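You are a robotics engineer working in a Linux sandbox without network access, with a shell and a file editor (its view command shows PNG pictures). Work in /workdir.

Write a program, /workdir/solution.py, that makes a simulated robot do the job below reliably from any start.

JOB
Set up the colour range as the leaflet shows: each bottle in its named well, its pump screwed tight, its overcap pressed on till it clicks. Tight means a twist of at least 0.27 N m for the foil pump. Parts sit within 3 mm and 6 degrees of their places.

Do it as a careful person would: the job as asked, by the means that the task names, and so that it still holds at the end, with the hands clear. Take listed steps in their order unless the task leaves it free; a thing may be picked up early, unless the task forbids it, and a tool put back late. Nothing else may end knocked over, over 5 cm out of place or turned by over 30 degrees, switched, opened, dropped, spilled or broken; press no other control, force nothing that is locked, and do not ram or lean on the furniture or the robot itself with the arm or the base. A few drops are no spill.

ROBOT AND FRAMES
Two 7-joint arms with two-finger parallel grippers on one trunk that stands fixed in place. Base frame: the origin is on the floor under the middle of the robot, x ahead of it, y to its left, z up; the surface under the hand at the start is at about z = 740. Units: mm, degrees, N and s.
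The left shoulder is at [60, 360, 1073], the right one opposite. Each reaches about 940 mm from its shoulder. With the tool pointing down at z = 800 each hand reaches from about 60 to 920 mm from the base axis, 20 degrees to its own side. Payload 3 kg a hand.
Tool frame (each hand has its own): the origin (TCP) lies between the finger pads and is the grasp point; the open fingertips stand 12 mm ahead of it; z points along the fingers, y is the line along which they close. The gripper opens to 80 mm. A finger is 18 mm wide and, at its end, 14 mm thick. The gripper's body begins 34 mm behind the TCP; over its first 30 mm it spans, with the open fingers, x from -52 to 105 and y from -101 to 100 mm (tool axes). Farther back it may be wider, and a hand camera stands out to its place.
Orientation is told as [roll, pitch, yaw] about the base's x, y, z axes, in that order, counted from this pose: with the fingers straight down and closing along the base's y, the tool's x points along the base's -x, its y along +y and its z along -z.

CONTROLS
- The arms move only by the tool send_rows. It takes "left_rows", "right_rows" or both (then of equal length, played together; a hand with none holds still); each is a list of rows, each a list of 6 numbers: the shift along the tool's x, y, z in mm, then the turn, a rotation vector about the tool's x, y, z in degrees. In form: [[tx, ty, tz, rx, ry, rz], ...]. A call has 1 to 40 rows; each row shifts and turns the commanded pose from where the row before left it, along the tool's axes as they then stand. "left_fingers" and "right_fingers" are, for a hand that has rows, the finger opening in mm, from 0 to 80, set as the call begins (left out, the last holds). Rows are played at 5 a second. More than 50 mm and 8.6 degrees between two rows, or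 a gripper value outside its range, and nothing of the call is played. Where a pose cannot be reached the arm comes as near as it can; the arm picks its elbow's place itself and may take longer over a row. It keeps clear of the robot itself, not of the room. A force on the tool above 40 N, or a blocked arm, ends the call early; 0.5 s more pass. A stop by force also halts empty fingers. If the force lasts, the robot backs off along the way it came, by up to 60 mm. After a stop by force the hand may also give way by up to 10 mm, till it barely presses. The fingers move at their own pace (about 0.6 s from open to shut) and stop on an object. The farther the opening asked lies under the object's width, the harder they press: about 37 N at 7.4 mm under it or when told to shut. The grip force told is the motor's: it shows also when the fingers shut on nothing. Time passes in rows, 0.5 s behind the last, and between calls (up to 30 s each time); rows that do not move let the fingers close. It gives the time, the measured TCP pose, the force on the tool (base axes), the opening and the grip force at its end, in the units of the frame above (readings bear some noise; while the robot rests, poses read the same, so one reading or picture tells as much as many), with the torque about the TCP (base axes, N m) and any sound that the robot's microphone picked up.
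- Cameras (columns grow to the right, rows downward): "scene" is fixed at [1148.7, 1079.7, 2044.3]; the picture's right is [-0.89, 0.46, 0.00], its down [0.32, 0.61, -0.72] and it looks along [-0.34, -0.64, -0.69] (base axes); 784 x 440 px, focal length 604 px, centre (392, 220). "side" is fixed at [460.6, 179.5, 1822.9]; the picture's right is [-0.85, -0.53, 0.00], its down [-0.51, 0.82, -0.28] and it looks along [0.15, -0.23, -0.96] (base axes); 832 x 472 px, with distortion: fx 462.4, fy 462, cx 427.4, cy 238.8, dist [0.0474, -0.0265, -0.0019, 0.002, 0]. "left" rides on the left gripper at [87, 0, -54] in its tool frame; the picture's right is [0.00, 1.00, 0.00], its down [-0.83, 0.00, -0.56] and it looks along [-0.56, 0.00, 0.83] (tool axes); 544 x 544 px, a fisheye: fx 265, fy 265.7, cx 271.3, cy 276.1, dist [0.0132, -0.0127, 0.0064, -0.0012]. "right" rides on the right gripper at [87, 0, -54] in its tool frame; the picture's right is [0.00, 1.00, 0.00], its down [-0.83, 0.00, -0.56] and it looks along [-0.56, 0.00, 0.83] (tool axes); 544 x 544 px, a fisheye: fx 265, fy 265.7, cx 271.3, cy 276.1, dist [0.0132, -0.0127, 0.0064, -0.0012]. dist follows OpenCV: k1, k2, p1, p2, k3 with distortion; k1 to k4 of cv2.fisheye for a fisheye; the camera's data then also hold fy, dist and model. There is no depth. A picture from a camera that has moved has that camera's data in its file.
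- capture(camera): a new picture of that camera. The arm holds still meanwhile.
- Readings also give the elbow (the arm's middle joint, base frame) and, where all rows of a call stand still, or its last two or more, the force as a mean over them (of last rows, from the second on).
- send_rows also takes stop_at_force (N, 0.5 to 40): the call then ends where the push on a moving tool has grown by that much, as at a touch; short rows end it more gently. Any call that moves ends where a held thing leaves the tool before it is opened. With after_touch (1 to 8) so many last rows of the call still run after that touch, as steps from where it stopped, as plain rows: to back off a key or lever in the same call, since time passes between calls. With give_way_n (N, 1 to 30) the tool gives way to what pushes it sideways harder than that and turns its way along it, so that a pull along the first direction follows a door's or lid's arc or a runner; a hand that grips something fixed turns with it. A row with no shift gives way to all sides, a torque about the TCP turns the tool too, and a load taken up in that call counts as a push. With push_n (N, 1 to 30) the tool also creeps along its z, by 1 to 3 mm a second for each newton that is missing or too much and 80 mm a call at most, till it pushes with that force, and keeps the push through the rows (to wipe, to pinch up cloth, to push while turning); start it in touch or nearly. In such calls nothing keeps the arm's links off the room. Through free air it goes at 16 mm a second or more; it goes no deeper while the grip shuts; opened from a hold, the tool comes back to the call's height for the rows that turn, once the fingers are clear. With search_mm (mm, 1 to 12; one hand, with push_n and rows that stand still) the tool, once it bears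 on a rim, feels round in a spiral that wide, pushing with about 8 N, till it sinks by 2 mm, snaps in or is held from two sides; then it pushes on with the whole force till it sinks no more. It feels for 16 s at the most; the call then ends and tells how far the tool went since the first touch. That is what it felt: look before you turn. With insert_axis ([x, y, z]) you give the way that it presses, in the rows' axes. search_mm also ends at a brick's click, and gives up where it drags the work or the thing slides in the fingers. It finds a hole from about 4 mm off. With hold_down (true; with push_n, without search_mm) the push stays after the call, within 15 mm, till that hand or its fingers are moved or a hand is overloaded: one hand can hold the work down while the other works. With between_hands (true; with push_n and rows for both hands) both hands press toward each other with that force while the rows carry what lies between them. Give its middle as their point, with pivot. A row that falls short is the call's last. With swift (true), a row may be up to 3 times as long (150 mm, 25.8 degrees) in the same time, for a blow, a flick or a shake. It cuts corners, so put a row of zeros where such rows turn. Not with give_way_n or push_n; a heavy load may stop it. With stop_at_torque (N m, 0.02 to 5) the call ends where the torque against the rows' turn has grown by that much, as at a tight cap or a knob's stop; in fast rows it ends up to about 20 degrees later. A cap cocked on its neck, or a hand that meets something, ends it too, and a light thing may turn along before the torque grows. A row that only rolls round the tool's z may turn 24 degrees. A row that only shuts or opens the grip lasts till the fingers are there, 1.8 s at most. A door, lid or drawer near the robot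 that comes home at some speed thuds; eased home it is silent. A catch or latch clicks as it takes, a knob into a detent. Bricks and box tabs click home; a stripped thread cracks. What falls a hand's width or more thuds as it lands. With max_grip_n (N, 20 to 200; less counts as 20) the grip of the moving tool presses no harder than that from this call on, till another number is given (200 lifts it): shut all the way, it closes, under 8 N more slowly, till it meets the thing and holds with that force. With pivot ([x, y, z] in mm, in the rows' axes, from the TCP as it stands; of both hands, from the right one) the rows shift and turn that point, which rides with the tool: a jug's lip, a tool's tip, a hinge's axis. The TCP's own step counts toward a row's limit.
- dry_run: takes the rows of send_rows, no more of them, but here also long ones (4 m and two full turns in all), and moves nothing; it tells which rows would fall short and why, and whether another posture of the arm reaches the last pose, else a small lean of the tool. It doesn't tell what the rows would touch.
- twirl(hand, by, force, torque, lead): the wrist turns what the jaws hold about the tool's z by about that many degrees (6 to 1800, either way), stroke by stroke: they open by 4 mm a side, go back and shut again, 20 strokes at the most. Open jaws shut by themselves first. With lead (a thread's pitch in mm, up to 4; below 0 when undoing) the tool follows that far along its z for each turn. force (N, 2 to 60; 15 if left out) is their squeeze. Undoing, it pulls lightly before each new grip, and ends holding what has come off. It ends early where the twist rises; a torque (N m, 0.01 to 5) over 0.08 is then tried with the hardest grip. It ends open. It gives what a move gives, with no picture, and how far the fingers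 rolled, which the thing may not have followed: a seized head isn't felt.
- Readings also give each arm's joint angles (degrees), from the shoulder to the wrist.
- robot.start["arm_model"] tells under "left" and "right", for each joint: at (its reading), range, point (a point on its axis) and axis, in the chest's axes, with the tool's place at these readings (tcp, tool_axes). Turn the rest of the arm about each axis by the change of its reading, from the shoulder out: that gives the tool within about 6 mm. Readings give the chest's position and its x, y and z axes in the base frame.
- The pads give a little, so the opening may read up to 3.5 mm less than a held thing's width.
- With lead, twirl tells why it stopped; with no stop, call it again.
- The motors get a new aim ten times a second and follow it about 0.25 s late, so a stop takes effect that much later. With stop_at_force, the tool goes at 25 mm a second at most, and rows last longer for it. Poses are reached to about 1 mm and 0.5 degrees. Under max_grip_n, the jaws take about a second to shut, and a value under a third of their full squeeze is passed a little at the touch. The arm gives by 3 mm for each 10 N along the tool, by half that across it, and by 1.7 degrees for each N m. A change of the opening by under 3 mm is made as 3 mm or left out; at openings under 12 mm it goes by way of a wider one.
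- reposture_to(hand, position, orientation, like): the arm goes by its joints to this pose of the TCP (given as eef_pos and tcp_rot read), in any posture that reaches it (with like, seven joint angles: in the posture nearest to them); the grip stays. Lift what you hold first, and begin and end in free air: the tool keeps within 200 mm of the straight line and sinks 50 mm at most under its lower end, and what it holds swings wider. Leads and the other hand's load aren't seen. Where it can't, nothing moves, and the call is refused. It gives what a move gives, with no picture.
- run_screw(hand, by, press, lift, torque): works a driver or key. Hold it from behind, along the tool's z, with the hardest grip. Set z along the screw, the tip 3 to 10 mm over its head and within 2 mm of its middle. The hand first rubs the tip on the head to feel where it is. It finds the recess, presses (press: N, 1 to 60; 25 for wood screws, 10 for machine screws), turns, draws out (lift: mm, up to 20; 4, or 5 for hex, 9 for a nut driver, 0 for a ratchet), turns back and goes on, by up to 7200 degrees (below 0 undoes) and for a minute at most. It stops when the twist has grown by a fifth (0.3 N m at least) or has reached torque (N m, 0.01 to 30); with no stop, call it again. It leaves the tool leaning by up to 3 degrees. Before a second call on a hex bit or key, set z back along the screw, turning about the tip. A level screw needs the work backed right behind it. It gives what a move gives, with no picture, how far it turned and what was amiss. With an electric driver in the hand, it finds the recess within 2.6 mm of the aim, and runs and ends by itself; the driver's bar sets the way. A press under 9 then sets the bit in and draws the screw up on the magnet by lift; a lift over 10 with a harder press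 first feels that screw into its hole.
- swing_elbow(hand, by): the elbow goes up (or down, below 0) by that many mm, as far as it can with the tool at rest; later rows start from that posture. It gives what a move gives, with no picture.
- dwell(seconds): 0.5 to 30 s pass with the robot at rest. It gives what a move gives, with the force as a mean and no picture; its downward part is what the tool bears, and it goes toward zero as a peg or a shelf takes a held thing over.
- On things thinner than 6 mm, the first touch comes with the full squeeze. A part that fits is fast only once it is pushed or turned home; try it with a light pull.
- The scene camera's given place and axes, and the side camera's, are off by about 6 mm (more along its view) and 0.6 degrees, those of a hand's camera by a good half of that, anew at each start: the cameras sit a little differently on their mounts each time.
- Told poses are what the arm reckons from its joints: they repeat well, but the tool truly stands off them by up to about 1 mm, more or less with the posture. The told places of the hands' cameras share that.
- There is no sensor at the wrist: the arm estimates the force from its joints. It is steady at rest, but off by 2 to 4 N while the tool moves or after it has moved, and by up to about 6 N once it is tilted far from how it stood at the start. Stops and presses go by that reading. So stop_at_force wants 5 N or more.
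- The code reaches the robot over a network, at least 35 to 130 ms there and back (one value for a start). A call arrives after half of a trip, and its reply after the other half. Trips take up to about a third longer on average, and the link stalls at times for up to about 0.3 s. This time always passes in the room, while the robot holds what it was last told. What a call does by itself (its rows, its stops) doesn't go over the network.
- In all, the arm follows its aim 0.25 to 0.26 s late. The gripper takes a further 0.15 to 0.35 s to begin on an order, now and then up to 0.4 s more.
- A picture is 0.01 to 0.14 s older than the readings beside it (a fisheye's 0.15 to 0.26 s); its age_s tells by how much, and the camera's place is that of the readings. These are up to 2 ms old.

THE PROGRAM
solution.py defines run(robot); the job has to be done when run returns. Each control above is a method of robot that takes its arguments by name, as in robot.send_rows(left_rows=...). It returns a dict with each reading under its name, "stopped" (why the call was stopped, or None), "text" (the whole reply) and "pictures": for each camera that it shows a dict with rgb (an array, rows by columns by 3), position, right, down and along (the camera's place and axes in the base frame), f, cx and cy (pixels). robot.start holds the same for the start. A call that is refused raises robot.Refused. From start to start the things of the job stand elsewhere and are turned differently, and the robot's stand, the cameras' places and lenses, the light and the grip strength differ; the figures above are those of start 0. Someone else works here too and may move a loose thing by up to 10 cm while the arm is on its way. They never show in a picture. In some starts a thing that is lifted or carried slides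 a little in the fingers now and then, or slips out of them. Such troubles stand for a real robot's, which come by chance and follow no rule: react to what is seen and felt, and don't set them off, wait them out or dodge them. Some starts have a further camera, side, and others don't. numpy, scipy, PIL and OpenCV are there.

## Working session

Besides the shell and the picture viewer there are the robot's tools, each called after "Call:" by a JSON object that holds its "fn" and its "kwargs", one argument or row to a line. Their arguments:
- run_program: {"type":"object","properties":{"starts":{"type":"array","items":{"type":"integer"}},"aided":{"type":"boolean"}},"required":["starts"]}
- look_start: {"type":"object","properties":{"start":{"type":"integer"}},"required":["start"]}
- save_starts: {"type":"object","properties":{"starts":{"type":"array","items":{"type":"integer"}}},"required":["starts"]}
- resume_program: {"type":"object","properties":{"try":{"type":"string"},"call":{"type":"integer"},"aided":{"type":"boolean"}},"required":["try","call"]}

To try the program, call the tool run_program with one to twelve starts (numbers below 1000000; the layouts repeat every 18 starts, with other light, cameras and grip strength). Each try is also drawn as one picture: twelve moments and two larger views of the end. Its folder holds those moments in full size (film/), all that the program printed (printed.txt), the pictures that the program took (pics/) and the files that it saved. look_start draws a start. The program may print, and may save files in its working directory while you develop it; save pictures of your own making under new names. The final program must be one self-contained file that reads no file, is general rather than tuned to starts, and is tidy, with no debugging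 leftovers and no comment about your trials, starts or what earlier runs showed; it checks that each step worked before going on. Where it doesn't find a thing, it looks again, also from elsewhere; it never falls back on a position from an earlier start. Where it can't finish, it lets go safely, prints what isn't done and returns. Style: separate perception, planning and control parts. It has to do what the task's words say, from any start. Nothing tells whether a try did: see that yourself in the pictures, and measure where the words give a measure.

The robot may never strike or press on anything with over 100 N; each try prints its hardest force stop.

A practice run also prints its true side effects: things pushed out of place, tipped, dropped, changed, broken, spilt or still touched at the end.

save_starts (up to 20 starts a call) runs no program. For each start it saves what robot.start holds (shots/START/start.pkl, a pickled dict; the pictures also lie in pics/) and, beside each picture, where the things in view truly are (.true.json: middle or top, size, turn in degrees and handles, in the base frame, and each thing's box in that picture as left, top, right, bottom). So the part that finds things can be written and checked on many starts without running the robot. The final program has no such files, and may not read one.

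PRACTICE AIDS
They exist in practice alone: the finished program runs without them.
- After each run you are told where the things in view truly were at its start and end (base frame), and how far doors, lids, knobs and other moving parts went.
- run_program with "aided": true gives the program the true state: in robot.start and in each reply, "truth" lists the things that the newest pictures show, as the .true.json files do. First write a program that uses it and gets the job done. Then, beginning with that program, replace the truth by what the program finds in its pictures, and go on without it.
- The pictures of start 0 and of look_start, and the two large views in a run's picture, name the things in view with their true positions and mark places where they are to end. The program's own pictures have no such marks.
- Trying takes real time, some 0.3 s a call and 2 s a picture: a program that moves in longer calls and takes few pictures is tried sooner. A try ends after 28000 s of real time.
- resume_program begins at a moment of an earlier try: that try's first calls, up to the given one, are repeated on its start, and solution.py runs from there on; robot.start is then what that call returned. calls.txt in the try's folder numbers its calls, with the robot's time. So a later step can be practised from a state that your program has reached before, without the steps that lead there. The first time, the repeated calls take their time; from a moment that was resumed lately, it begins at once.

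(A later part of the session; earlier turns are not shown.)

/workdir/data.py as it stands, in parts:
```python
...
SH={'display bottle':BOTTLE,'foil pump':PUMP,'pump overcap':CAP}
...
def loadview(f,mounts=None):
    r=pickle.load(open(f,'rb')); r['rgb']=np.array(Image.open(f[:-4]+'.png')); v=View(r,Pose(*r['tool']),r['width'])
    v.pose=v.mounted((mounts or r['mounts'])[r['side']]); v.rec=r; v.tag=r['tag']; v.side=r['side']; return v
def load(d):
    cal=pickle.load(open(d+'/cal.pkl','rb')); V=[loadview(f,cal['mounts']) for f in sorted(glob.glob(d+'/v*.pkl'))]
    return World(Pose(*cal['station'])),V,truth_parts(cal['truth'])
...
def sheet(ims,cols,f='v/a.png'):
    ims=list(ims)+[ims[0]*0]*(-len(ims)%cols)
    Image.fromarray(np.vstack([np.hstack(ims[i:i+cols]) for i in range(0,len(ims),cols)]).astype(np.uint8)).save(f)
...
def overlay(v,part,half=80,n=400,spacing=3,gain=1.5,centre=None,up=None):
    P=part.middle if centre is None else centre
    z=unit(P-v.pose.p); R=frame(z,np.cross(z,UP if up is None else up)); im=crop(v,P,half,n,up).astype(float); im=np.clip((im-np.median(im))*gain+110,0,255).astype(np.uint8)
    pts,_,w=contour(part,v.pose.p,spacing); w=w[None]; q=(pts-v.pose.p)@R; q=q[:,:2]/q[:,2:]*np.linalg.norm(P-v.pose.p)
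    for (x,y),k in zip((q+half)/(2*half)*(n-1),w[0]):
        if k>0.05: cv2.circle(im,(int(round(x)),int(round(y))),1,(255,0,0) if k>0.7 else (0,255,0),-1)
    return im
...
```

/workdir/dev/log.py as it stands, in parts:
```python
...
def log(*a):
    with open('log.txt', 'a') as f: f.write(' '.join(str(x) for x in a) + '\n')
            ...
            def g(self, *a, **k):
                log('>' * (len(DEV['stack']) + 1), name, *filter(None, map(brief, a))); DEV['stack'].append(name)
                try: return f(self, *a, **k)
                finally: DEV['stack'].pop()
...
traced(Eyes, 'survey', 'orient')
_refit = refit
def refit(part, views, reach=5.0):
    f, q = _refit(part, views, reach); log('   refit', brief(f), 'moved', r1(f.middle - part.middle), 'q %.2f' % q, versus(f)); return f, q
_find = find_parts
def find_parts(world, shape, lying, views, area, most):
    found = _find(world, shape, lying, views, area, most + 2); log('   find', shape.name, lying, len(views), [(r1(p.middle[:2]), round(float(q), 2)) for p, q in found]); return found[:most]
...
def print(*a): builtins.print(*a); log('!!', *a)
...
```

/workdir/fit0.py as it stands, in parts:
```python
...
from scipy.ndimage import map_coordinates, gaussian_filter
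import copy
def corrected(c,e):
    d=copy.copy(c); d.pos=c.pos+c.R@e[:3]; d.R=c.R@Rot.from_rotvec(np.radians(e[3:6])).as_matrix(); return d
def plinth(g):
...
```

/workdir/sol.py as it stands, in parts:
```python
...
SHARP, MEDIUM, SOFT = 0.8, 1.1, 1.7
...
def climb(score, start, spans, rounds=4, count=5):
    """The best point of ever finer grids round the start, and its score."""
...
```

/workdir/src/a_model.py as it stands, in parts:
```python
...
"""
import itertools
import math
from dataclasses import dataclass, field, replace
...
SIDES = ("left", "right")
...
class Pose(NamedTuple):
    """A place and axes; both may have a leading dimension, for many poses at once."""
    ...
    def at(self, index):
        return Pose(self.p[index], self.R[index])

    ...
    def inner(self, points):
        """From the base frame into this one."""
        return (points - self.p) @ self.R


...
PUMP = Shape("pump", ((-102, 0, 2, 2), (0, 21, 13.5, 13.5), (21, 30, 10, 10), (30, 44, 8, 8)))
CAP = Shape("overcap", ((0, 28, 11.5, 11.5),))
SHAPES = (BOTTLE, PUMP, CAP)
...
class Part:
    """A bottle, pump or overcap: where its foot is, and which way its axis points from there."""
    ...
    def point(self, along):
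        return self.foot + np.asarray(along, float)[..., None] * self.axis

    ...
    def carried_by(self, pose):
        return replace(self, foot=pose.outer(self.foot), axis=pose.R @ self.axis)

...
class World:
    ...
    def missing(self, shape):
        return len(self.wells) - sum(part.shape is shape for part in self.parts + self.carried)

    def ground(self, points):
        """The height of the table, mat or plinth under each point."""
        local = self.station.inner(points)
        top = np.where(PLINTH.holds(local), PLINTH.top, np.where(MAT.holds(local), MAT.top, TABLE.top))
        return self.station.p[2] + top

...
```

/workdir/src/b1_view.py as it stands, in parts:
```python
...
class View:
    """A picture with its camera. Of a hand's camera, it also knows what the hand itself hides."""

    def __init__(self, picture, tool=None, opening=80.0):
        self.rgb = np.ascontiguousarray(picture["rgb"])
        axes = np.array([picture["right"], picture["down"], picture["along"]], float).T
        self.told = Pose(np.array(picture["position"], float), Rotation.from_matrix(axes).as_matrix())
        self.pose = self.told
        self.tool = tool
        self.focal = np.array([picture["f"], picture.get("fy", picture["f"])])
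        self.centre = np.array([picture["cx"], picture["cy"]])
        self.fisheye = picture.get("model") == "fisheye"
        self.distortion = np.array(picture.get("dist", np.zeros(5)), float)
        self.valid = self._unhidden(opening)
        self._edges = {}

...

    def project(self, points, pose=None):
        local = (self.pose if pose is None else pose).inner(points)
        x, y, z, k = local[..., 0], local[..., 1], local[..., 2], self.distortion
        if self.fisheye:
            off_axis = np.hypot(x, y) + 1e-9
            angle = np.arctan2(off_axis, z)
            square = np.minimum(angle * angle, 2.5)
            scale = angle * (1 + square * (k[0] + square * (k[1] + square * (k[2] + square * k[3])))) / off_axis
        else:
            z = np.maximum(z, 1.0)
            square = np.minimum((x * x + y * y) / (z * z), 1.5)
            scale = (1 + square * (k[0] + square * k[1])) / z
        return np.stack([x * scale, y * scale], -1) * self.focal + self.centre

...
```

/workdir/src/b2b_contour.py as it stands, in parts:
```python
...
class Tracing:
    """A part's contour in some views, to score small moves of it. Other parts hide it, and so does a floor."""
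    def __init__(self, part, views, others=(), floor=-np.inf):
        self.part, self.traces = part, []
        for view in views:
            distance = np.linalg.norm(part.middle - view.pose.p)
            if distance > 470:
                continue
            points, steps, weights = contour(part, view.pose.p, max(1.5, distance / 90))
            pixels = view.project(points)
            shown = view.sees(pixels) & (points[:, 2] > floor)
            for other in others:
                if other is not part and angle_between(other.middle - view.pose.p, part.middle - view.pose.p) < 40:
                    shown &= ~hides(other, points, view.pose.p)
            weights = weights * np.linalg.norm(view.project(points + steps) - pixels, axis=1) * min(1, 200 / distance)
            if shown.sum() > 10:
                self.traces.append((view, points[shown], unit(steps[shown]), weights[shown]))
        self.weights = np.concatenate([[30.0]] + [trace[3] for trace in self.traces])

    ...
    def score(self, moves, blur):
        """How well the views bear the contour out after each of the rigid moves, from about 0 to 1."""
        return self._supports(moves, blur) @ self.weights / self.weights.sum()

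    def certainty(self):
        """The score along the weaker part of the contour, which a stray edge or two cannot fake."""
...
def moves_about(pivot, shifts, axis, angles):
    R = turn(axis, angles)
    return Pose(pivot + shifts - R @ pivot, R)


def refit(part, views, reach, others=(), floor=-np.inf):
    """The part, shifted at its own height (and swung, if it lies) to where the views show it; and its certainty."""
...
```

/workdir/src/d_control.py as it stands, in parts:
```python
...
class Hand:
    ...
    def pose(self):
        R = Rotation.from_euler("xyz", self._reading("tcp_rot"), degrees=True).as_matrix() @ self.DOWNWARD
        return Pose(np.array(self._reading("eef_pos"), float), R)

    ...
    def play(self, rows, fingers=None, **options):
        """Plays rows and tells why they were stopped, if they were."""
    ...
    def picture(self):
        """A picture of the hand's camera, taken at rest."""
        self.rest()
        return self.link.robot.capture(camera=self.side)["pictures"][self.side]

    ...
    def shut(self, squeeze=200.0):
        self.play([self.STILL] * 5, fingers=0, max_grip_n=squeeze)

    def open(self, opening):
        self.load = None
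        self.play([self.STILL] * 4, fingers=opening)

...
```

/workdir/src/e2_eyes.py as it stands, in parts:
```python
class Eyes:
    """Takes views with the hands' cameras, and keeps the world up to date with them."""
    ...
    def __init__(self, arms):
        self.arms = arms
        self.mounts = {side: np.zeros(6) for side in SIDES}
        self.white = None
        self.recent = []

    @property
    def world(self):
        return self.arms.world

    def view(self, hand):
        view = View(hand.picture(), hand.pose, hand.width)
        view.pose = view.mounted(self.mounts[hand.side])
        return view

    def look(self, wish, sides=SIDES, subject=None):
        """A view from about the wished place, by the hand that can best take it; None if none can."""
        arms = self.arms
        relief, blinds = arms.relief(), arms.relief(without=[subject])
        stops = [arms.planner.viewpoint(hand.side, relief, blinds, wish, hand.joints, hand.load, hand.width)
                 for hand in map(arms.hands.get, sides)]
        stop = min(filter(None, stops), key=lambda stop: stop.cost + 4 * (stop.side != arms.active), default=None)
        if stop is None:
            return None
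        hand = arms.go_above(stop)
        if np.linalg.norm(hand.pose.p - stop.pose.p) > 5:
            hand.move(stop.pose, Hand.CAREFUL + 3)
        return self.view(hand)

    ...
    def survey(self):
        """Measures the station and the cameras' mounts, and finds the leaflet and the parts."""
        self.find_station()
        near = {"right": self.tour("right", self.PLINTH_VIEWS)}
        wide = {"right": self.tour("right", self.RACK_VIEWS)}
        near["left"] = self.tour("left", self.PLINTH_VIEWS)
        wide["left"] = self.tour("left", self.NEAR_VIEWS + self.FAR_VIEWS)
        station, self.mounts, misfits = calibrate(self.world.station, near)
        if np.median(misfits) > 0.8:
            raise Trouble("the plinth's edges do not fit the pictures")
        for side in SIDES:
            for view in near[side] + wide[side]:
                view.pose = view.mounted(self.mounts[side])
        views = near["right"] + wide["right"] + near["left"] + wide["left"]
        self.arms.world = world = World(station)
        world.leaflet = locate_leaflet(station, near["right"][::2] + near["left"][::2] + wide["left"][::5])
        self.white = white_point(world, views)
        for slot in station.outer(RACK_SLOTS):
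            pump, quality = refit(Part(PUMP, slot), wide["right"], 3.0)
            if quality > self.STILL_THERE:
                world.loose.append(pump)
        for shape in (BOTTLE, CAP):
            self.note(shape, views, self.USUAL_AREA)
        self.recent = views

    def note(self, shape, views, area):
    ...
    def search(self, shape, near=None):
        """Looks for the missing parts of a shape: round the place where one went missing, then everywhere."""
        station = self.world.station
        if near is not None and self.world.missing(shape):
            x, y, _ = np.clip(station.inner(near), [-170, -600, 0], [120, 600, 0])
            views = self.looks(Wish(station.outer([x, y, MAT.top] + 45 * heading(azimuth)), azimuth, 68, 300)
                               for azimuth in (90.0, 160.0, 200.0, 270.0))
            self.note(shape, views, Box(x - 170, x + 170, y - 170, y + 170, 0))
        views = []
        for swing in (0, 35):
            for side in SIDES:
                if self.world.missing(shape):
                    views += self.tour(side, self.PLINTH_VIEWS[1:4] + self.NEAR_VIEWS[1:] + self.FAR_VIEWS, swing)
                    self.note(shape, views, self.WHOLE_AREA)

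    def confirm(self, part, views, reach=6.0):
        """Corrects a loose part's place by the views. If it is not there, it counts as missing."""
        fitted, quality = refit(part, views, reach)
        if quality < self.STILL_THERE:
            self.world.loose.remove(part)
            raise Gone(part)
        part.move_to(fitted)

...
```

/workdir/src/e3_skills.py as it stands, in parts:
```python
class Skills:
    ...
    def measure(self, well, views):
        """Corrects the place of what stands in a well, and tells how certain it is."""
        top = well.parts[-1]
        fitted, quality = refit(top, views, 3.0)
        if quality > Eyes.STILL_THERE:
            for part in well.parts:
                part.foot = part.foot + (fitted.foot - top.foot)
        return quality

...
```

```bash
cd /workdir && cat >> src/b2b_contour.py <<'EOF'


def refit_held(held, views):
    """A held part, slid and swung between the fingers to where the views show it; and its certainty."""
    views = [view.from_tool() for view in views]
    sideways = np.array([0.0, 1.0, 0.0])

    def moves(x):
        return moves_about(np.zeros(3), x * [1, 0, 1], sideways, x[:, 1])

    for blur, spans, count in ((SOFT, [11, 16, 11], 19), (MEDIUM, [1.5, 1.5, 1.5], 5)):
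        tracing = Tracing(held, views)
        best, _ = climb(lambda x: tracing.score(moves(x), blur) - 0.006 * np.linalg.norm(x, axis=1), [0, 0, 0], spans, 2, count)
        held = held.carried_by(moves(best[None]).at(0))
    return held, Tracing(held, views).certainty()
EOF
python - <<'EOF'
def sub(f,a,b,n=1):
    s=open(f).read(); assert s.count(a)>=1,(f,a); open(f,'w').write(s.replace(a,b) if n==0 else s.replace(a,b,n))
sub('src/a_model.py','import itertools\n','import copy\nimport itertools\n')
v='src/b1_view.py'
sub(v,'def __init__(self, picture, tool=None, opening=80.0):','def __init__(self, picture, tool=None, opening=80.0, load=None):')
sub(v,'        self.tool = tool\n','        self.tool = tool\n        self.loads = [] if load is None else [load.carried_by(tool)]\n')
sub(v,'    def project(self, points, pose=None):','''    def from_tool(self):
        """The same view, told in the tool's frame, with nothing held in the way."""
        view = copy.copy(self)
        view.pose, view.loads = Pose(self.tool.inner(self.pose.p), self.tool.R.T @ self.pose.R), []
        return view

    def project(self, points, pose=None):''')
c='src/b2b_contour.py'
sub(c,'for other in others:\n                if other is not part and angle','for other in [*others, *view.loads]:\n                if other is not part and angle')
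e='src/e2_eyes.py'
sub(e,'View(hand.picture(), hand.pose, hand.width)','View(hand.picture(), hand.pose, hand.width, hand.load)')
sub(e,'''    def look(self, wish''','''    def fit(self, part, views, reach):
        """The part where the views show it, with an eye to what hides it; and its certainty."""
        standing_pump = part.shape is PUMP and not part.lying
        floor = part.foot[2] if standing_pump else self.world.ground(part.middle)
        return refit(part, views, reach, self.world.parts, floor - 1)

    def look(self, wish''')
sub(e,'refit(Part(PUMP, slot), wide["right"], 3.0)','self.fit(Part(PUMP, slot), views, 3.0)')
sub(e,'fitted, quality = refit(part, views, reach)','fitted, quality = self.fit(part, views, reach)')
sub(e,'''        views = []
        for swing in (0, 35):
            for side in SIDES:
                if self.world.missing(shape):
''','''        views = []
        for swing in (0, 35):
            for side in SIDES:
                if self.world.missing(shape) and self.tours_left:
                    self.tours_left -= 1
''')
sub(e,'        self.recent = []\n','        self.tours_left = 10\n')
sub(e,'        self.recent = views\n','')
k='src/e3_skills.py'
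sub(k,'fitted, quality = refit(top, views, 3.0)','fitted, quality = self.eyes.fit(top, views, 2.0)')
sub('src/d_control.py','''        self.play([self.STILL] * 5, fingers=0, max_grip_n=squeeze)
''','''        """Closes gently first, so that the part finds its place between the fingers."""
        for limit in sorted({20.0, squeeze}):
            self.play([self.STILL] * 4, fingers=0, max_grip_n=limit)
''')
d='dev/log.py'
sub(d,'''def refit(part, views, reach=5.0):
    f, q = _refit(part, views, reach); log(''','''_fit = Eyes.fit
def _fit_logged(self, part, views, reach):
    f, q = _fit(self, part, views, reach); log(''')
sub(d,"_refit = refit\n","")
sub(d,"_find = find_parts\n","Eyes.fit = _fit_logged\n_find = find_parts\n")
EOF
python build.py dev/log.py && cat > t16.py <<'EOF'
from data import *
import sys
def held_of(v): n,f,a=v.rec['load']; return Part({s.name:s for s in SHAPES}[n],f,a)
def cen(p): return p.point((p.shape.top+p.shape.bottom)/2-7*(p.shape is PUMP))
if __name__=='__main__':
  ims=[]
  for d in sys.argv[1:]:
    for f in sorted(glob.glob(d+'/v*.pkl')):
        r=pickle.load(open(f,'rb'))
        if not r['load']: continue
        v=loadview(f); h=held_of(v); t0=time.time(); g,q=refit_held(h,[v]); w=h.carried_by(v.tool)
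        T=[t for t in r['truth'] if SH.get(t['name']) is h.shape]; t=min(T,key=lambda t:np.linalg.norm(t['centre']-cen(w))); c=v.tool.inner(np.array(t['centre'],float))
        ang=lambda p:np.degrees(np.arctan2(p.axis[0],-p.axis[2]))
        print(f[-7:-4],h.shape.name,'phi %.0f'%ang(h),'nominal err',(cen(h)-c)[[0,2]],'fit err',(cen(g)-c)[[0,2]],'dphi %.1f'%(ang(g)-ang(h)),'tilt',t['tilt'],'q %.2f'%q,'q0 %.2f'%Tracing(h,[v.from_tool()]).certainty())
        ims.append(overlay(v,g.carried_by(v.tool),half=75 if h.shape is not CAP else 28,n=320,gain=1.3,spacing=2.5,centre=cen(w),up=v.tool.R[:,0]-v.tool.R[:,2]*0.0 if 0 else np.cross(v.tool.R[:,1],cen(w)-v.pose.p)))
  sheet(ims[:20],5)
EOF
python t16.py runs/020_start7
```

```text
2063 lines
023 bottle phi -0 nominal err [-1.  0.] fit err [-3.8  3.1] dphi -1.8 tilt 0 q 0.40 q0 0.31
024 bottle phi -0 nominal err [-1.7 -0.2] fit err [-7.5  2.6] dphi 1.8 tilt 0 q 0.40 q0 0.27
028 bottle phi -0 nominal err [-0.1  0.3] fit err [-2.3  2.2] dphi -1.0 tilt 1 q 0.32 q0 0.25
029 bottle phi -0 nominal err [-0.2  0.3] fit err [4.  0.2] dphi -3.6 tilt 1 q 0.33 q0 0.23
033 bottle phi -15 nominal err [-6.7  2.3] fit err [-2.3  1.6] dphi 0.0 tilt 0 q 0.30 q0 0.13
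034 bottle phi -15 nominal err [-6.8  1.2] fit err [-0.6 -0.1] dphi -2.9 tilt 1 q 0.24 q0 0.11
038 bottle phi -1 nominal err [-1.4  0.3] fit err [-0.8  0.3] dphi 0.0 tilt 0 q 0.37 q0 0.36
039 bottle phi -1 nominal err [-1.3 -0.4] fit err [-0.8  0. ] dphi -0.4 tilt 0 q 0.40 q0 0.35
043 bottle phi -0 nominal err [-0.9 -0.3] fit err [-3.3 -3.5] dphi 3.1 tilt 0 q 0.13 q0 0.12
044 bottle phi -0 nominal err [-1.4  0.1] fit err [1.8 6.1] dphi -2.2 tilt 0 q 0.14 q0 0.07
```

Call:
{"fn": "run_program", "kwargs": {
  "starts": [7],
  "aided": true
}}

```text
start 7: the program ran to its end; ended at 1372 s after 1038 calls; force stops 0; side effects: range pump on the floor; picture: runs/022_start7/film.png
truly, at the start (base frame, mm): display bottle middle [478.0, 131.0, 812.0], turned -11.0 degrees; display bottle middle [699.0, 346.0, 812.0], turned -84.0 degrees; display bottle middle [504.0, 276.0, 812.0], turned 12.0 degrees; display bottle middle [481.0, 68.0, 812.0], turned -154.0 degrees; display bottle middle [547.0, 397.0, 812.0], turned 66.0 degrees; foil pump middle [487.0, -226.0, 829.0], turned -90.0 degrees; pump overcap middle [425.0, 87.0, 761.0], turned 25.0 degrees; foil pump middle [487.0, -276.0, 829.0], turned -90.0 degrees; pump overcap middle [691.0, 135.0, 761.0], turned -172.0 degrees; foil pump middle [487.0, -326.0, 829.0], turned -90.0 degrees; pump overcap middle [645.0, 197.0, 761.0], turned -85.0 degrees; foil pump middle [487.0, -376.0, 829.0], turned -90.0 degrees; pump overcap middle [447.0, 9.0, 761.0], turned -64.0 degrees; foil pump middle [487.0, -426.0, 829.0], turned -90.0 degrees; pump overcap middle [474.0, -117.0, 761.0], turned 27.0 degrees; second foil pump head middle [487.0, -276.0, 901.0], slid to -0.0 (shut 0.0,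 open 5.0)
truly, at the end (base frame, mm): display bottle middle [606.0, 99.0, 820.0], turned -11.0 degrees; display bottle middle [605.0, 35.0, 820.0], turned -114.0 degrees; display bottle middle [605.0, -29.0, 820.0], turned -97.0 degrees; display bottle middle [605.0, -94.0, 820.0], turned -168.0 degrees; display bottle middle [605.0, -157.0, 820.0], turned -145.0 degrees; foil pump middle [775.0, 139.0, 749.0], turned -73.0 degrees; pump overcap middle [425.0, 87.0, 761.0], turned 25.0 degrees; foil pump middle [605.0, -29.0, 831.0], turned 18.0 degrees; pump overcap middle [691.0, 135.0, 761.0], turned -172.0 degrees; foil pump middle [567.0, 10.0, 790.0], turned -174.0 degrees; pump overcap middle [605.0, -29.0, 901.0], turned 59.0 degrees; foil pump middle [-623.0, -359.0, 14.0], turned 3.0 degrees; pump overcap middle [605.0, -157.0, 901.0], turned -75.0 degrees; foil pump middle [605.0, -157.0, 831.0], turned 7.0 degrees; pump overcap middle [474.0, -117.0, 761.0], turned 27.0 degrees; pump hanger middle [487.0, -326.0, 808.0], turned -90.0 degrees
truly, parts that move: second foil pump head slides from 0 (shut) to 5 (open) mm: -0 at the start, -0 to -0 on the way, -0 at the end; first foil pump head slides from 0 (shut) to 5 (open) mm: -0 at the start, -0 to -0 on the way, -0 at the end; third foil pump head slides from 0 (shut) to 5 (open) mm: -0 at the start, -0 to -0 on the way, -0 at the end; fifth foil pump head slides from 0 (shut) to 5 (open) mm: -0 at the start, -0 to -0 on the way, -0 at the end; fourth foil pump head slides from 0 (shut) to 5 (open) mm: -0 at the start, -0 to -0 on the way, -0 at the end
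the pump does not go into its place at the black well; trying anew
the pump slipped out of the left hand; trying anew
the pump slipped out of the left hand; trying anew
the pump does not go into its place at the black well; trying anew
no pump can be brought to the white well; trying anew
no pump can be brought to the amber well; trying anew
no pump can be brought to the black well; trying anew
no pump can be brought to the white well; trying anew
no pump can be brought to the amber well; trying anew
no pump can be brought to the black well; trying anew
no pump can be brought to the white well; trying anew
no pump can be brought to the amber well; trying anew
no pump can be brought to the black well; trying anew
no pump can be brought to the white well; trying anew
no pump can be brought to the amber well; trying anew
the pump slipped out of the right hand; trying anew
```

```bash
cd /workdir && L=runs/022_start7/log.txt; tail -1 $L; n=$(grep -n "^> fit_pump" $L | head -1 | cut -d: -f1); sed -n "$n,+78p" $L | sed 's/  */ /g' | cut -c1-290
```

```text
end; real 2398 pics 129 calls 1038
> fit_pump black
>> pick T(pump@[486.5, -225.0, 887.0]ax[0.0, 0.0, 1.0] -> [604.6, 98.9, 893.5] left phi 0 cost 3.3)
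 251 l 1 t 316.6 p [604.6, -156.9, 927.0] r [ 0. 0. -135.] q7 -92 F [2.0, 0.3, 1.6] Tz 0.08 w 42.2 g 0.0 
 252 l 13 {'fingers': 41.0} t 319.8 p [486.5, -226.1, 945.9] r [ -0. 0. -45.] q7 2 F [1.3, -0.7, 2.3] Tz 0.11 w 42.2 g 0.0 
 pic 46 left
 refit pump@[486.8, -224.7, 887.0]ax[0.0, 0.0, 1.0] moved [0.2, 0.3, 0.0] q 0.35 true-err [-0.2, 1.3, 0.0] tilt 0 yaw -90.0
 255 l 3 t 322.2 p [486.7, -224.0, 911.0] r [ 0. 0. -45.] q7 2 F [1.7, -1.1, 0.5] Tz 0.1 w 42.2 g 0.0 
 pic 47 left
 refit pump@[486.4, -224.7, 887.0]ax[0.0, 0.0, 1.0] moved [-0.3, 0.0, 0.0] q 0.30 true-err [-0.6, 1.3, 0.0] tilt 0 yaw -90.0
 258 l 3 t 324.7 p [487.1, -225.0, 910.2] r [ 0. 0. -45.] q7 2 F [1.7, 0.1, 1.3] Tz 0.07 w 42.2 g 0.1 
 259 l 3 t 325.8 p [485.7, -224.5, 911.1] r [ -0. -0. -45.] q7 1 F [2.1, 0.6, 2.4] Tz 0.13 w 42.2 g 0.0 
 260 l 3 t 327.0 p [487.1, -224.9, 911.2] r [ 0. 0. -45.] q7 2 F [0.7, 0.3, 1.8] Tz 0.15 w 42.2 g 0.0 
 261 l 8 {'force': 7.0} t 329.1 p [487.0, -224.9, 881.1] r [ 0. 0. -45.] q7 2 F [0.9, 1.0, 0.5] Tz 0.2 w 42.2 g 0.1 
 262 l 4 {'n': 20.0, 'fingers': 0.0} t 331.7 p [487.0, -224.9, 881.2] r [ 0. 0. -45.] q7 2 F [0.8, 1.0, 0.5] Tz 0.21 w 26.2 g 16.2 
 263 l 4 {'n': 200.0, 'fingers': 0.0} t 333.0 p [487.0, -224.9, 881.2] r [ 0. 0. -45.] q7 2 F [1.0, 1.0, 0.4] Tz 0.21 w 25.9 g 42.1 
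 264 l 11 t 335.8 p [486.9, -224.6, 1003.2] r [ 0. 0. -45.] q7 3 F [0.4, 1.9, 0.4] Tz -0.04 w 25.9 g 42.1 true-err [-0.3, 1.0, 0.0] tilt 0 yaw -90.0 
>> insert black
 266 l 2 t 336.8 p [487.3, -225.3, 1033.2] r [ 0. 0. -45.] q7 3 F [0.6, 1.1, 1.2] Tz 0.04 w 25.9 g 42.1 true-err [0.0, 1.2, 0.0] tilt 0 yaw -90.0 
 267 l 12 t 339.8 p [604.3, 99.4, 1032.9] r [ 0. 0. 15.] q7 34 F [1.1, 0.9, 1.9] Tz 0.07 w 25.8 g 41.3 true-err [-0.6, -0.8, 0.7] tilt 0 yaw -30.0 
 pic 48 left
 270 l 2 t 342.0 p [604.7, 99.9, 1013.4] r [-0. -0. 15.] q7 33 F [1.8, 1.6, 0.7] Tz 0.13 w 25.8 g 41.5 true-err [-1.5, -0.3, 1.2] tilt 0 yaw -30.0 
 pic 49 left
 refit black bottle@[604.6, 98.3, 820.5]ax[0.0, 0.0, 1.0] moved [0.0, -0.5, 0.0] q 0.25 true-err [-0.4, 0.3, 0.5] tilt 0 yaw -11.0
 273 l 3 t 344.5 p [604.8, 98.0, 1012.5] r [-0. -0. 15.] q7 33 F [2.1, 2.0, 0.9] Tz 0.14 w 25.8 g 41.5 true-err [-0.4, -0.2, 1.3] tilt 0 yaw -30.0 
 274 l 3 t 345.6 p [605.7, 98.4, 1013.4] r [ 0. 0. 15.] q7 33 F [3.1, 0.9, 2.1] Tz 0.15 w 25.8 g 41.2 true-err [-1.2, -0.7, 1.2] tilt 0 yaw -30.0 
 275 l 3 t 346.8 p [604.8, 97.9, 1013.6] r [ 0. 0. 15.] q7 33 F [2.6, 1.1, 1.9] Tz 0.07 w 25.8 g 41.5 true-err [-0.7, 0.0, 1.4] tilt 0 yaw -30.0 
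 276 l 34 {'force': 7.0} t 353.8 p [605.3, 97.7, 899.0] r [ 0. 0. 15.] q7 28 F [0.4, 0.3, 2.1] Tz -0.05 w 25.8 g 41.4 true-err [-1.1, -0.4, 0.8] tilt 0 yaw -30.0 ["stopped in row 32 (left hand): the force on the tool changed by as much as was asked; the commanded pose now lies on the row's
 277 l 5 {'force': 7.0} t 354.9 p [604.8, 98.1, 898.9] r [-0. 0. 15.] q7 28 F [-0.1, 1.2, 1.9] Tz -0.06 w 25.8 g 41.1 true-err [-0.6, -0.2, 0.7] tilt 0 yaw -30.0 ["stopped in row 3 (left hand): the force on the tool changed by as much as was asked; the commanded pose now lies on the row's 
 278 l 2 t 355.8 p [604.9, 98.0, 900.7] r [-0. 0. 15.] q7 28 F [-0.3, 1.2, 0.5] Tz -0.08 w 25.8 g 41.6 true-err [-0.5, -0.3, 0.5] tilt 0 yaw -30.0 
 279 l 3 t 357.0 p [606.5, 99.1, 901.7] r [ 0. 0. 15.] q7 28 F [0.2, 0.7, 0.8] Tz -0.07 w 25.8 g 41.2 true-err [-1.2, 0.2, 0.5] tilt 0 yaw -30.0 
 280 l 3 t 358.1 p [607.0, 98.6, 901.7] r [ 0. 0. 15.] q7 28 F [0.0, 0.6, 0.3] Tz -0.08 w 25.8 g 41.0 true-err [-0.5, -0.5, 0.5] tilt 0 yaw -30.0 
 281 l 3 t 359.3 p [606.2, 98.0, 900.6] r [ 0. 0. 15.] q7 28 F [-0.3, 0.5, 0.2] Tz -0.07 w 25.8 g 41.1 true-err [-1.3, -0.1, 0.4] tilt 0 yaw -30.0 
 282 l 5 {'force': 7.0} t 360.4 p [606.4, 98.0, 898.8] r [ 0. 0. 15.] q7 28 F [0.8, -0.3, -0.5] Tz 0.0 w 25.8 g 41.4 true-err [-1.1, -0.1, 0.6] tilt 0 yaw -30.0 ["stopped in row 3 (left hand): the force on the tool changed by as much as was asked; the commanded pose now lies on the row's l
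 283 l 5 {'force': 7.0} t 361.4 p [606.7, 98.0, 898.8] r [ 0. 0. 15.] q7 28 F [1.6, -0.1, 1.9] Tz -0.04 w 25.8 g 41.4 true-err [-0.8, -0.1, 0.6] tilt 0 yaw -30.0 ["stopped in row 3 (left hand): the force on the tool changed by as much as was asked; the commanded pose now lies on the row's 
 284 l 2 t 362.4 p [606.1, 98.3, 900.9] r [ 0. 0. 15.] q7 28 F [1.5, 0.8, 1.1] Tz -0.02 w 25.8 g 41.0 true-err [-1.4, 0.2, 0.7] tilt 0 yaw -30.0 
 285 l 3 t 363.5 p [605.0, 99.6, 901.8] r [ 0. 0. 15.] q7 28 F [1.4, 1.9, 2.2] Tz -0.05 w 25.8 g 41.2 true-err [-1.5, -0.5, 0.6] tilt 0 yaw -30.0 
 286 l 3 t 364.7 p [605.0, 99.8, 900.7] r [ 0. 0. 15.] q7 28 F [1.5, 1.5, 1.6] Tz -0.02 w 25.8 g 41.2 true-err [-1.5, -0.3, 0.5] tilt 0 yaw -30.0 
 287 l 3 t 365.8 p [606.0, 100.0, 901.9] r [ 0. 0. 15.] q7 28 F [2.0, 1.1, 0.9] Tz -0.08 w 25.8 g 41.6 true-err [-0.5, -0.1, 0.7] tilt 0 yaw -30.0 
 288 l 6 {'force': 7.0} t 367.1 p [605.9, 100.8, 898.7] r [ 0. 0. 15.] q7 28 F [0.9, 0.8, 1.1] Tz -0.13 w 25.8 g 41.4 true-err [-0.6, -0.3, 0.5] tilt 0 yaw -30.0 ["stopped in row 4 (left hand): the force on the tool changed by as much as was asked; the commanded pose now lies on the row's 
 289 l 5 {'force': 7.0} t 368.2 p [605.4, 99.7, 898.8] r [ 0. 0. 15.] q7 28 F [0.1, 1.2, 1.2] Tz -0.09 w 25.8 g 41.3 true-err [-1.1, -0.4, 0.6] tilt 0 yaw -30.0 ["stopped in row 3 (left hand): the force on the tool changed by as much as was asked; the commanded pose now lies on the row's l
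 290 l 2 t 369.1 p [604.8, 100.1, 900.7] r [ 0. 0. 15.] q7 28 F [0.9, 1.5, 2.3] Tz -0.01 w 25.8 g 41.2 true-err [-0.7, -0.0, 0.5] tilt 0 yaw -30.0 
 291 l 3 t 370.3 p [604.0, 98.6, 901.9] r [ 0. 0. 15.] q7 28 F [1.3, 2.4, 1.7] Tz 0.01 w 25.8 g 41.2 true-err [-1.5, -0.5, 0.7] tilt 0 yaw -30.0 
 292 l 3 t 371.4 p [604.3, 98.7, 900.8] r [ 0. 0. 15.] q7 28 F [1.0, 2.3, 1.4] Tz 0.04 w 25.8 g 40.8 true-err [-1.2, -0.4, 0.6] tilt 0 yaw -30.0 
 293 l 3 t 372.6 p [603.5, 98.0, 901.6] r [ 0. 0. 15.] q7 28 F [0.4, 2.3, 1.6] Tz 0.09 w 25.8 g 41.1 true-err [-1.0, -0.1, 0.4] tilt 0 yaw -30.0 
 294 l 6 {'force': 7.0} t 373.8 p [602.9, 98.2, 898.7] r [ 0. 0. 15.] q7 28 F [1.9, 1.2, 2.2] Tz 0.0 w 25.8 g 41.1 true-err [-1.5, 0.1, 0.5] tilt 0 yaw -30.0 ["stopped in row 3 (left hand): the force on the tool changed by as much as was asked; the commanded pose now lies on the row's line
 295 l 5 {'force': 7.0} t 374.9 p [603.1, 98.1, 898.7] r [ 0. 0. 15.] q7 28 F [2.0, 0.0, 0.7] Tz 0.0 w 25.8 g 41.5 true-err [-1.3, -0.0, 0.5] tilt 0 yaw -30.0 ["stopped in row 3 (left hand): the force on the tool changed by as much as was asked; the commanded pose now lies on the row's lin
 296 l 2 t 375.9 p [603.4, 98.1, 900.8] r [ 0. 0. 15.] q7 29 F [2.0, -0.2, 0.3] Tz -0.01 w 25.8 g 41.2 true-err [-1.1, -0.0, 0.6] tilt 0 yaw -30.0 
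 297 l 3 t 377.1 p [605.0, 97.1, 901.9] r [ 0. 0. 15.] q7 28 F [1.4, -0.3, 1.4] Tz -0.09 w 25.8 g 41.2 true-err [-0.5, -0.0, 0.7] tilt 0 yaw -30.0 
 298 l 3 t 378.2 p [604.9, 97.0, 900.5] r [ 0. 0. 15.] q7 29 F [0.6, 0.3, 1.7] Tz -0.09 w 25.8 g 41.3 true-err [-0.6, -0.1, 1.3] tilt 0 yaw -30.0 
 299 l 3 t 379.4 p [604.8, 96.9, 901.5] r [ 0. 0. 15.] q7 28 F [0.2, 1.4, 1.3] Tz -0.14 w 25.8 g 41.5 true-err [-0.7, -0.2, 1.3] tilt 0 yaw -30.0 
 300 l 6 {'force': 7.0} t 380.5 p [605.0, 96.6, 898.8] r [ 0. 0. 15.] q7 28 F [0.9, 2.0, 2.1] Tz -0.05 w 25.8 g 41.7 true-err [-1.5, -0.5, 0.6] tilt 0 yaw -30.0 ["stopped in row 3 (left hand): the force on the tool changed by as much as was asked; the commanded pose now lies on the row's l
 301 l 5 {'force': 7.0} t 381.6 p [605.5, 96.3, 898.8] r [ 0. 0. 15.] q7 28 F [1.1, 2.0, 1.8] Tz -0.11 w 25.8 g 41.3 true-err [-1.0, -0.8, 0.6] tilt 0 yaw -30.0 ["stopped in row 3 (left hand): the force on the tool changed by as much as was asked; the commanded pose now lies on the row's l
 302 l 2 t 382.5 p [605.1, 97.0, 900.8] r [ 0. 0. 15.] q7 28 F [1.5, 2.0, 0.7] Tz -0.07 w 25.8 g 41.4 true-err [-1.4, -0.1, 0.6] tilt 0 yaw -30.0 
 303 l 3 t 383.7 p [607.2, 100.3, 901.2] r [ 0. 0. 15.] q7 28 F [-0.1, 1.6, 0.6] Tz -0.04 w 25.8 g 41.2 true-err [-1.3, 0.2, 1.0] tilt 0 yaw -30.0 
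 304 l 6 {'force': 7.0} t 384.9 p [606.9, 100.1, 898.7] r [ 0. 0. 15.] q7 28 F [0.4, 0.9, 2.4] Tz -0.1 w 25.8 g 41.5 true-err [-0.5, -0.0, 0.5] tilt 0 yaw -30.0 ["stopped in row 4 (left hand): the force on the tool changed by as much as was asked; the commanded pose now lies on the row's l
 305 l 5 {'force': 7.0} t 386.0 p [606.9, 100.3, 898.7] r [ 0. 0. 15.] q7 28 F [0.6, -0.6, 1.7] Tz -0.05 w 25.8 g 41.3 true-err [-0.6, 0.2, 0.5] tilt 0 yaw -30.0 ["stopped in row 3 (left hand): the force on the tool changed by as much as was asked; the commanded pose now lies on the row's 
 306 l 2 t 387.0 p [607.1, 100.1, 900.7] r [ 0. 0. 15.] q7 28 F [1.1, 0.4, 1.1] Tz -0.04 w 25.8 g 41.2 true-err [-0.4, -0.0, 0.5] tilt 0 yaw -30.0 
 307 l 3 t 388.1 p [604.3, 102.2, 901.7] r [ 0. 0. 15.] q7 28 F [0.1, 0.3, 0.5] Tz -0.04 w 25.8 g 41.9 true-err [-1.2, 0.1, 0.5] tilt 0 yaw -30.0 
 308 l 3 t 389.3 p [604.1, 100.5, 900.6] r [ 0. 0. 15.] q7 28 F [-0.2, -0.3, 1.8] Tz -0.01 w 25.8 g 41.2 true-err [-1.4, -0.6, 0.4] tilt 0 yaw -30.0 
 309 l 3 t 390.4 p [604.1, 101.9, 901.7] r [ 0. 0. 15.] q7 28 F [0.0, -0.7, 1.2] Tz 0.02 w 25.8 g 41.6 true-err [-1.4, -0.2, 0.5] tilt 0 yaw -30.0 
 310 l 6 {'force': 7.0} t 391.7 p [604.2, 101.8, 898.7] r [ 0. 0. 15.] q7 28 F [0.9, -0.1, 1.7] Tz -0.09 w 25.8 g 41.5 true-err [-1.2, -0.3, 0.5] tilt 0 yaw -30.0 ["stopped in row 4 (left hand): the force on the tool changed by as much as was asked; the commanded pose now lies on the row's
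 311 l 5 {'force': 7.0} t 392.8 p [604.8, 101.1, 898.9] r [ 0. 0. 15.] q7 28 F [0.7, 0.3, 1.9] Tz -0.03 w 25.8 g 40.8 true-err [-0.6, -0.0, 0.7] tilt 0 yaw -30.0 ["stopped in row 3 (left hand): the force on the tool changed by as much as was asked; the commanded pose now lies on the row's 
 312 l 2 t 393.7 p [604.4, 101.5, 900.8] r [ 0. 0. 15.] q7 29 F [1.7, 0.6, 1.6] Tz -0.07 w 25.8 g 41.7 true-err [-1.1, 0.4, 0.6] tilt 0 yaw -30.0 
 313 l 3 t 394.9 p [602.3, 100.0, 901.6] r [ 0. 0. 15.] q7 28 F [1.3, 0.4, 0.4] Tz -0.03 w 25.8 g 42.1 true-err [-1.2, -0.1, 0.4] tilt 0 yaw -30.0 
 314 l 3 t 396.0 p [602.0, 98.6, 901.5] r [ 0. 0. 15.] q7 29 F [0.2, 1.2, 0.6] Tz 0.02 w 25.8 g 41.1 true-err [-1.5, -0.5, 1.3] tilt 0 yaw -30.0 
 315 l 3 t 397.2 p [602.0, 98.6, 901.6] r [ 0. 0. 15.] q7 29 F [0.5, 0.6, 1.4] Tz 0.03 w 25.8 g 41.0 true-err [-1.5, -0.5, 0.4] tilt 0 yaw -30.0 
 316 l 6 {'force': 7.0} t 398.5 p [603.2, 99.5, 898.9] r [ 0. 0. 15.] q7 28 F [0.4, 1.2, 2.5] Tz -0.04 w 25.8 g 41.4 true-err [-0.3, -0.5, 0.7] tilt 0 yaw -30.0 ["stopped in row 4 (left hand): the force on the tool changed by as much as was asked; the commanded pose now lies on the row's l
 317 l 5 {'force': 7.0} t 399.7 p [603.0, 99.4, 898.9] r [-0. -0. 15.] q7 28 F [-0.5, 0.9, 0.7] Tz -0.02 w 25.8 g 41.1 true-err [-1.1, 0.2, 0.7] tilt 0 yaw -30.0 ["stopped in row 3 (left hand): the force on the tool changed by as much as was asked; the commanded pose now lies on the row's 
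 318 l 2 t 400.6 p [601.8, 98.8, 900.8] r [-0. -0. 15.] q7 29 F [-0.2, 0.7, 0.5] Tz 0.14 w 25.8 g 40.6 true-err [-1.3, -0.4, 0.6] tilt 0 yaw -30.0 
 319 l 3 t 401.8 p [603.3, 97.1, 901.7] r [ 0. 0. 15.] q7 29 F [1.1, 1.9, 1.1] Tz 0.1 w 25.8 g 41.5 true-err [-1.5, -0.0, 0.5] tilt 0 yaw -30.0 
 320 l 3 t 402.9 p [603.4, 95.8, 901.7] r [ 0. 0. 15.] q7 29 F [0.9, 1.8, 1.8] Tz 0.09 w 25.8 g 41.4 true-err [-0.4, -0.3, 0.5] tilt 0 yaw -30.0 
 321 l 3 t 404.1 p [602.3, 96.6, 900.5] r [ 0. -0. 15.] q7 29 F [1.9, 1.0, 1.0] Tz 0.01 w 25.8 g 41.5 true-err [-1.1, -0.2, 0.3] tilt 0 yaw -30.0 
 322 l 5 {'force': 7.0} t 405.3 p [603.2, 96.4, 898.8] r [ 0. -0. 15.] q7 29 F [2.1, 0.1, 2.3] Tz -0.03 w 25.8 g 41.1 true-err [-1.2, -0.4, 0.6] tilt 0 yaw -30.0 ["stopped in row 3 (left hand): the force on the tool changed by as much as was asked; the commanded pose now lies on the row's 
 323 l 5 {'force': 7.0} t 406.4 p [602.9, 96.7, 898.8] r [ 0. -0. 15.] q7 29 F [1.8, 0.1, 2.7] Tz -0.02 w 25.8 g 40.8 true-err [-1.4, -0.3, 0.6] tilt 0 yaw -30.0 ["stopped in row 3 (left hand): the force on the tool changed by as much as was asked; the commanded pose now lies on the row's 
 324 l 2 t 407.3 p [602.7, 96.6, 900.8] r [ 0. -0. 15.] q7 29 F [1.5, -0.4, 2.2] Tz -0.05 w 25.8 g 41.2 true-err [-1.6, -0.3, 0.6] tilt 0 yaw -30.0 
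 325 l 3 t 408.5 p [605.8, 95.1, 901.2] r [ 0. 0. 15.] q7 29 F [1.2, 0.9, 0.7] Tz -0.01 w 25.8 g 41.6 true-err [-0.9, -0.1, 1.0] tilt 0 yaw -30.0 
 326 l 3 t 409.6 p [605.6, 95.8, 901.0] r [-0. -0. 15.] q7 29 F [0.0, 0.6, 1.1] Tz -0.14 w 25.8 g 41.3 true-err [-0.7, -0.4, 0.8] tilt 0 yaw -30.0 
 327 l 3 t 410.8 p [606.0, 96.1, 902.0] r [-0. -0. 15.] q7 29 F [0.4, 1.2, 1.0] Tz -0.11 w 25.8 g 41.7 true-err [-0.3, -0.2, 0.8] tilt 0 yaw -30.0 
 328 l 6 {'force': 7.0} t 412.1 p [606.2, 95.7, 898.9] r [-0. -0. 15.] q7 29 F [1.7, -0.2, 0.4] Tz -0.01 w 25.8 g 41.7 true-err [-1.1, -0.6, 0.7] tilt 0 yaw -30.0 ["stopped in row 4 (left hand): the force on the tool changed by as much as was asked; the commanded pose now lies on the row's
```

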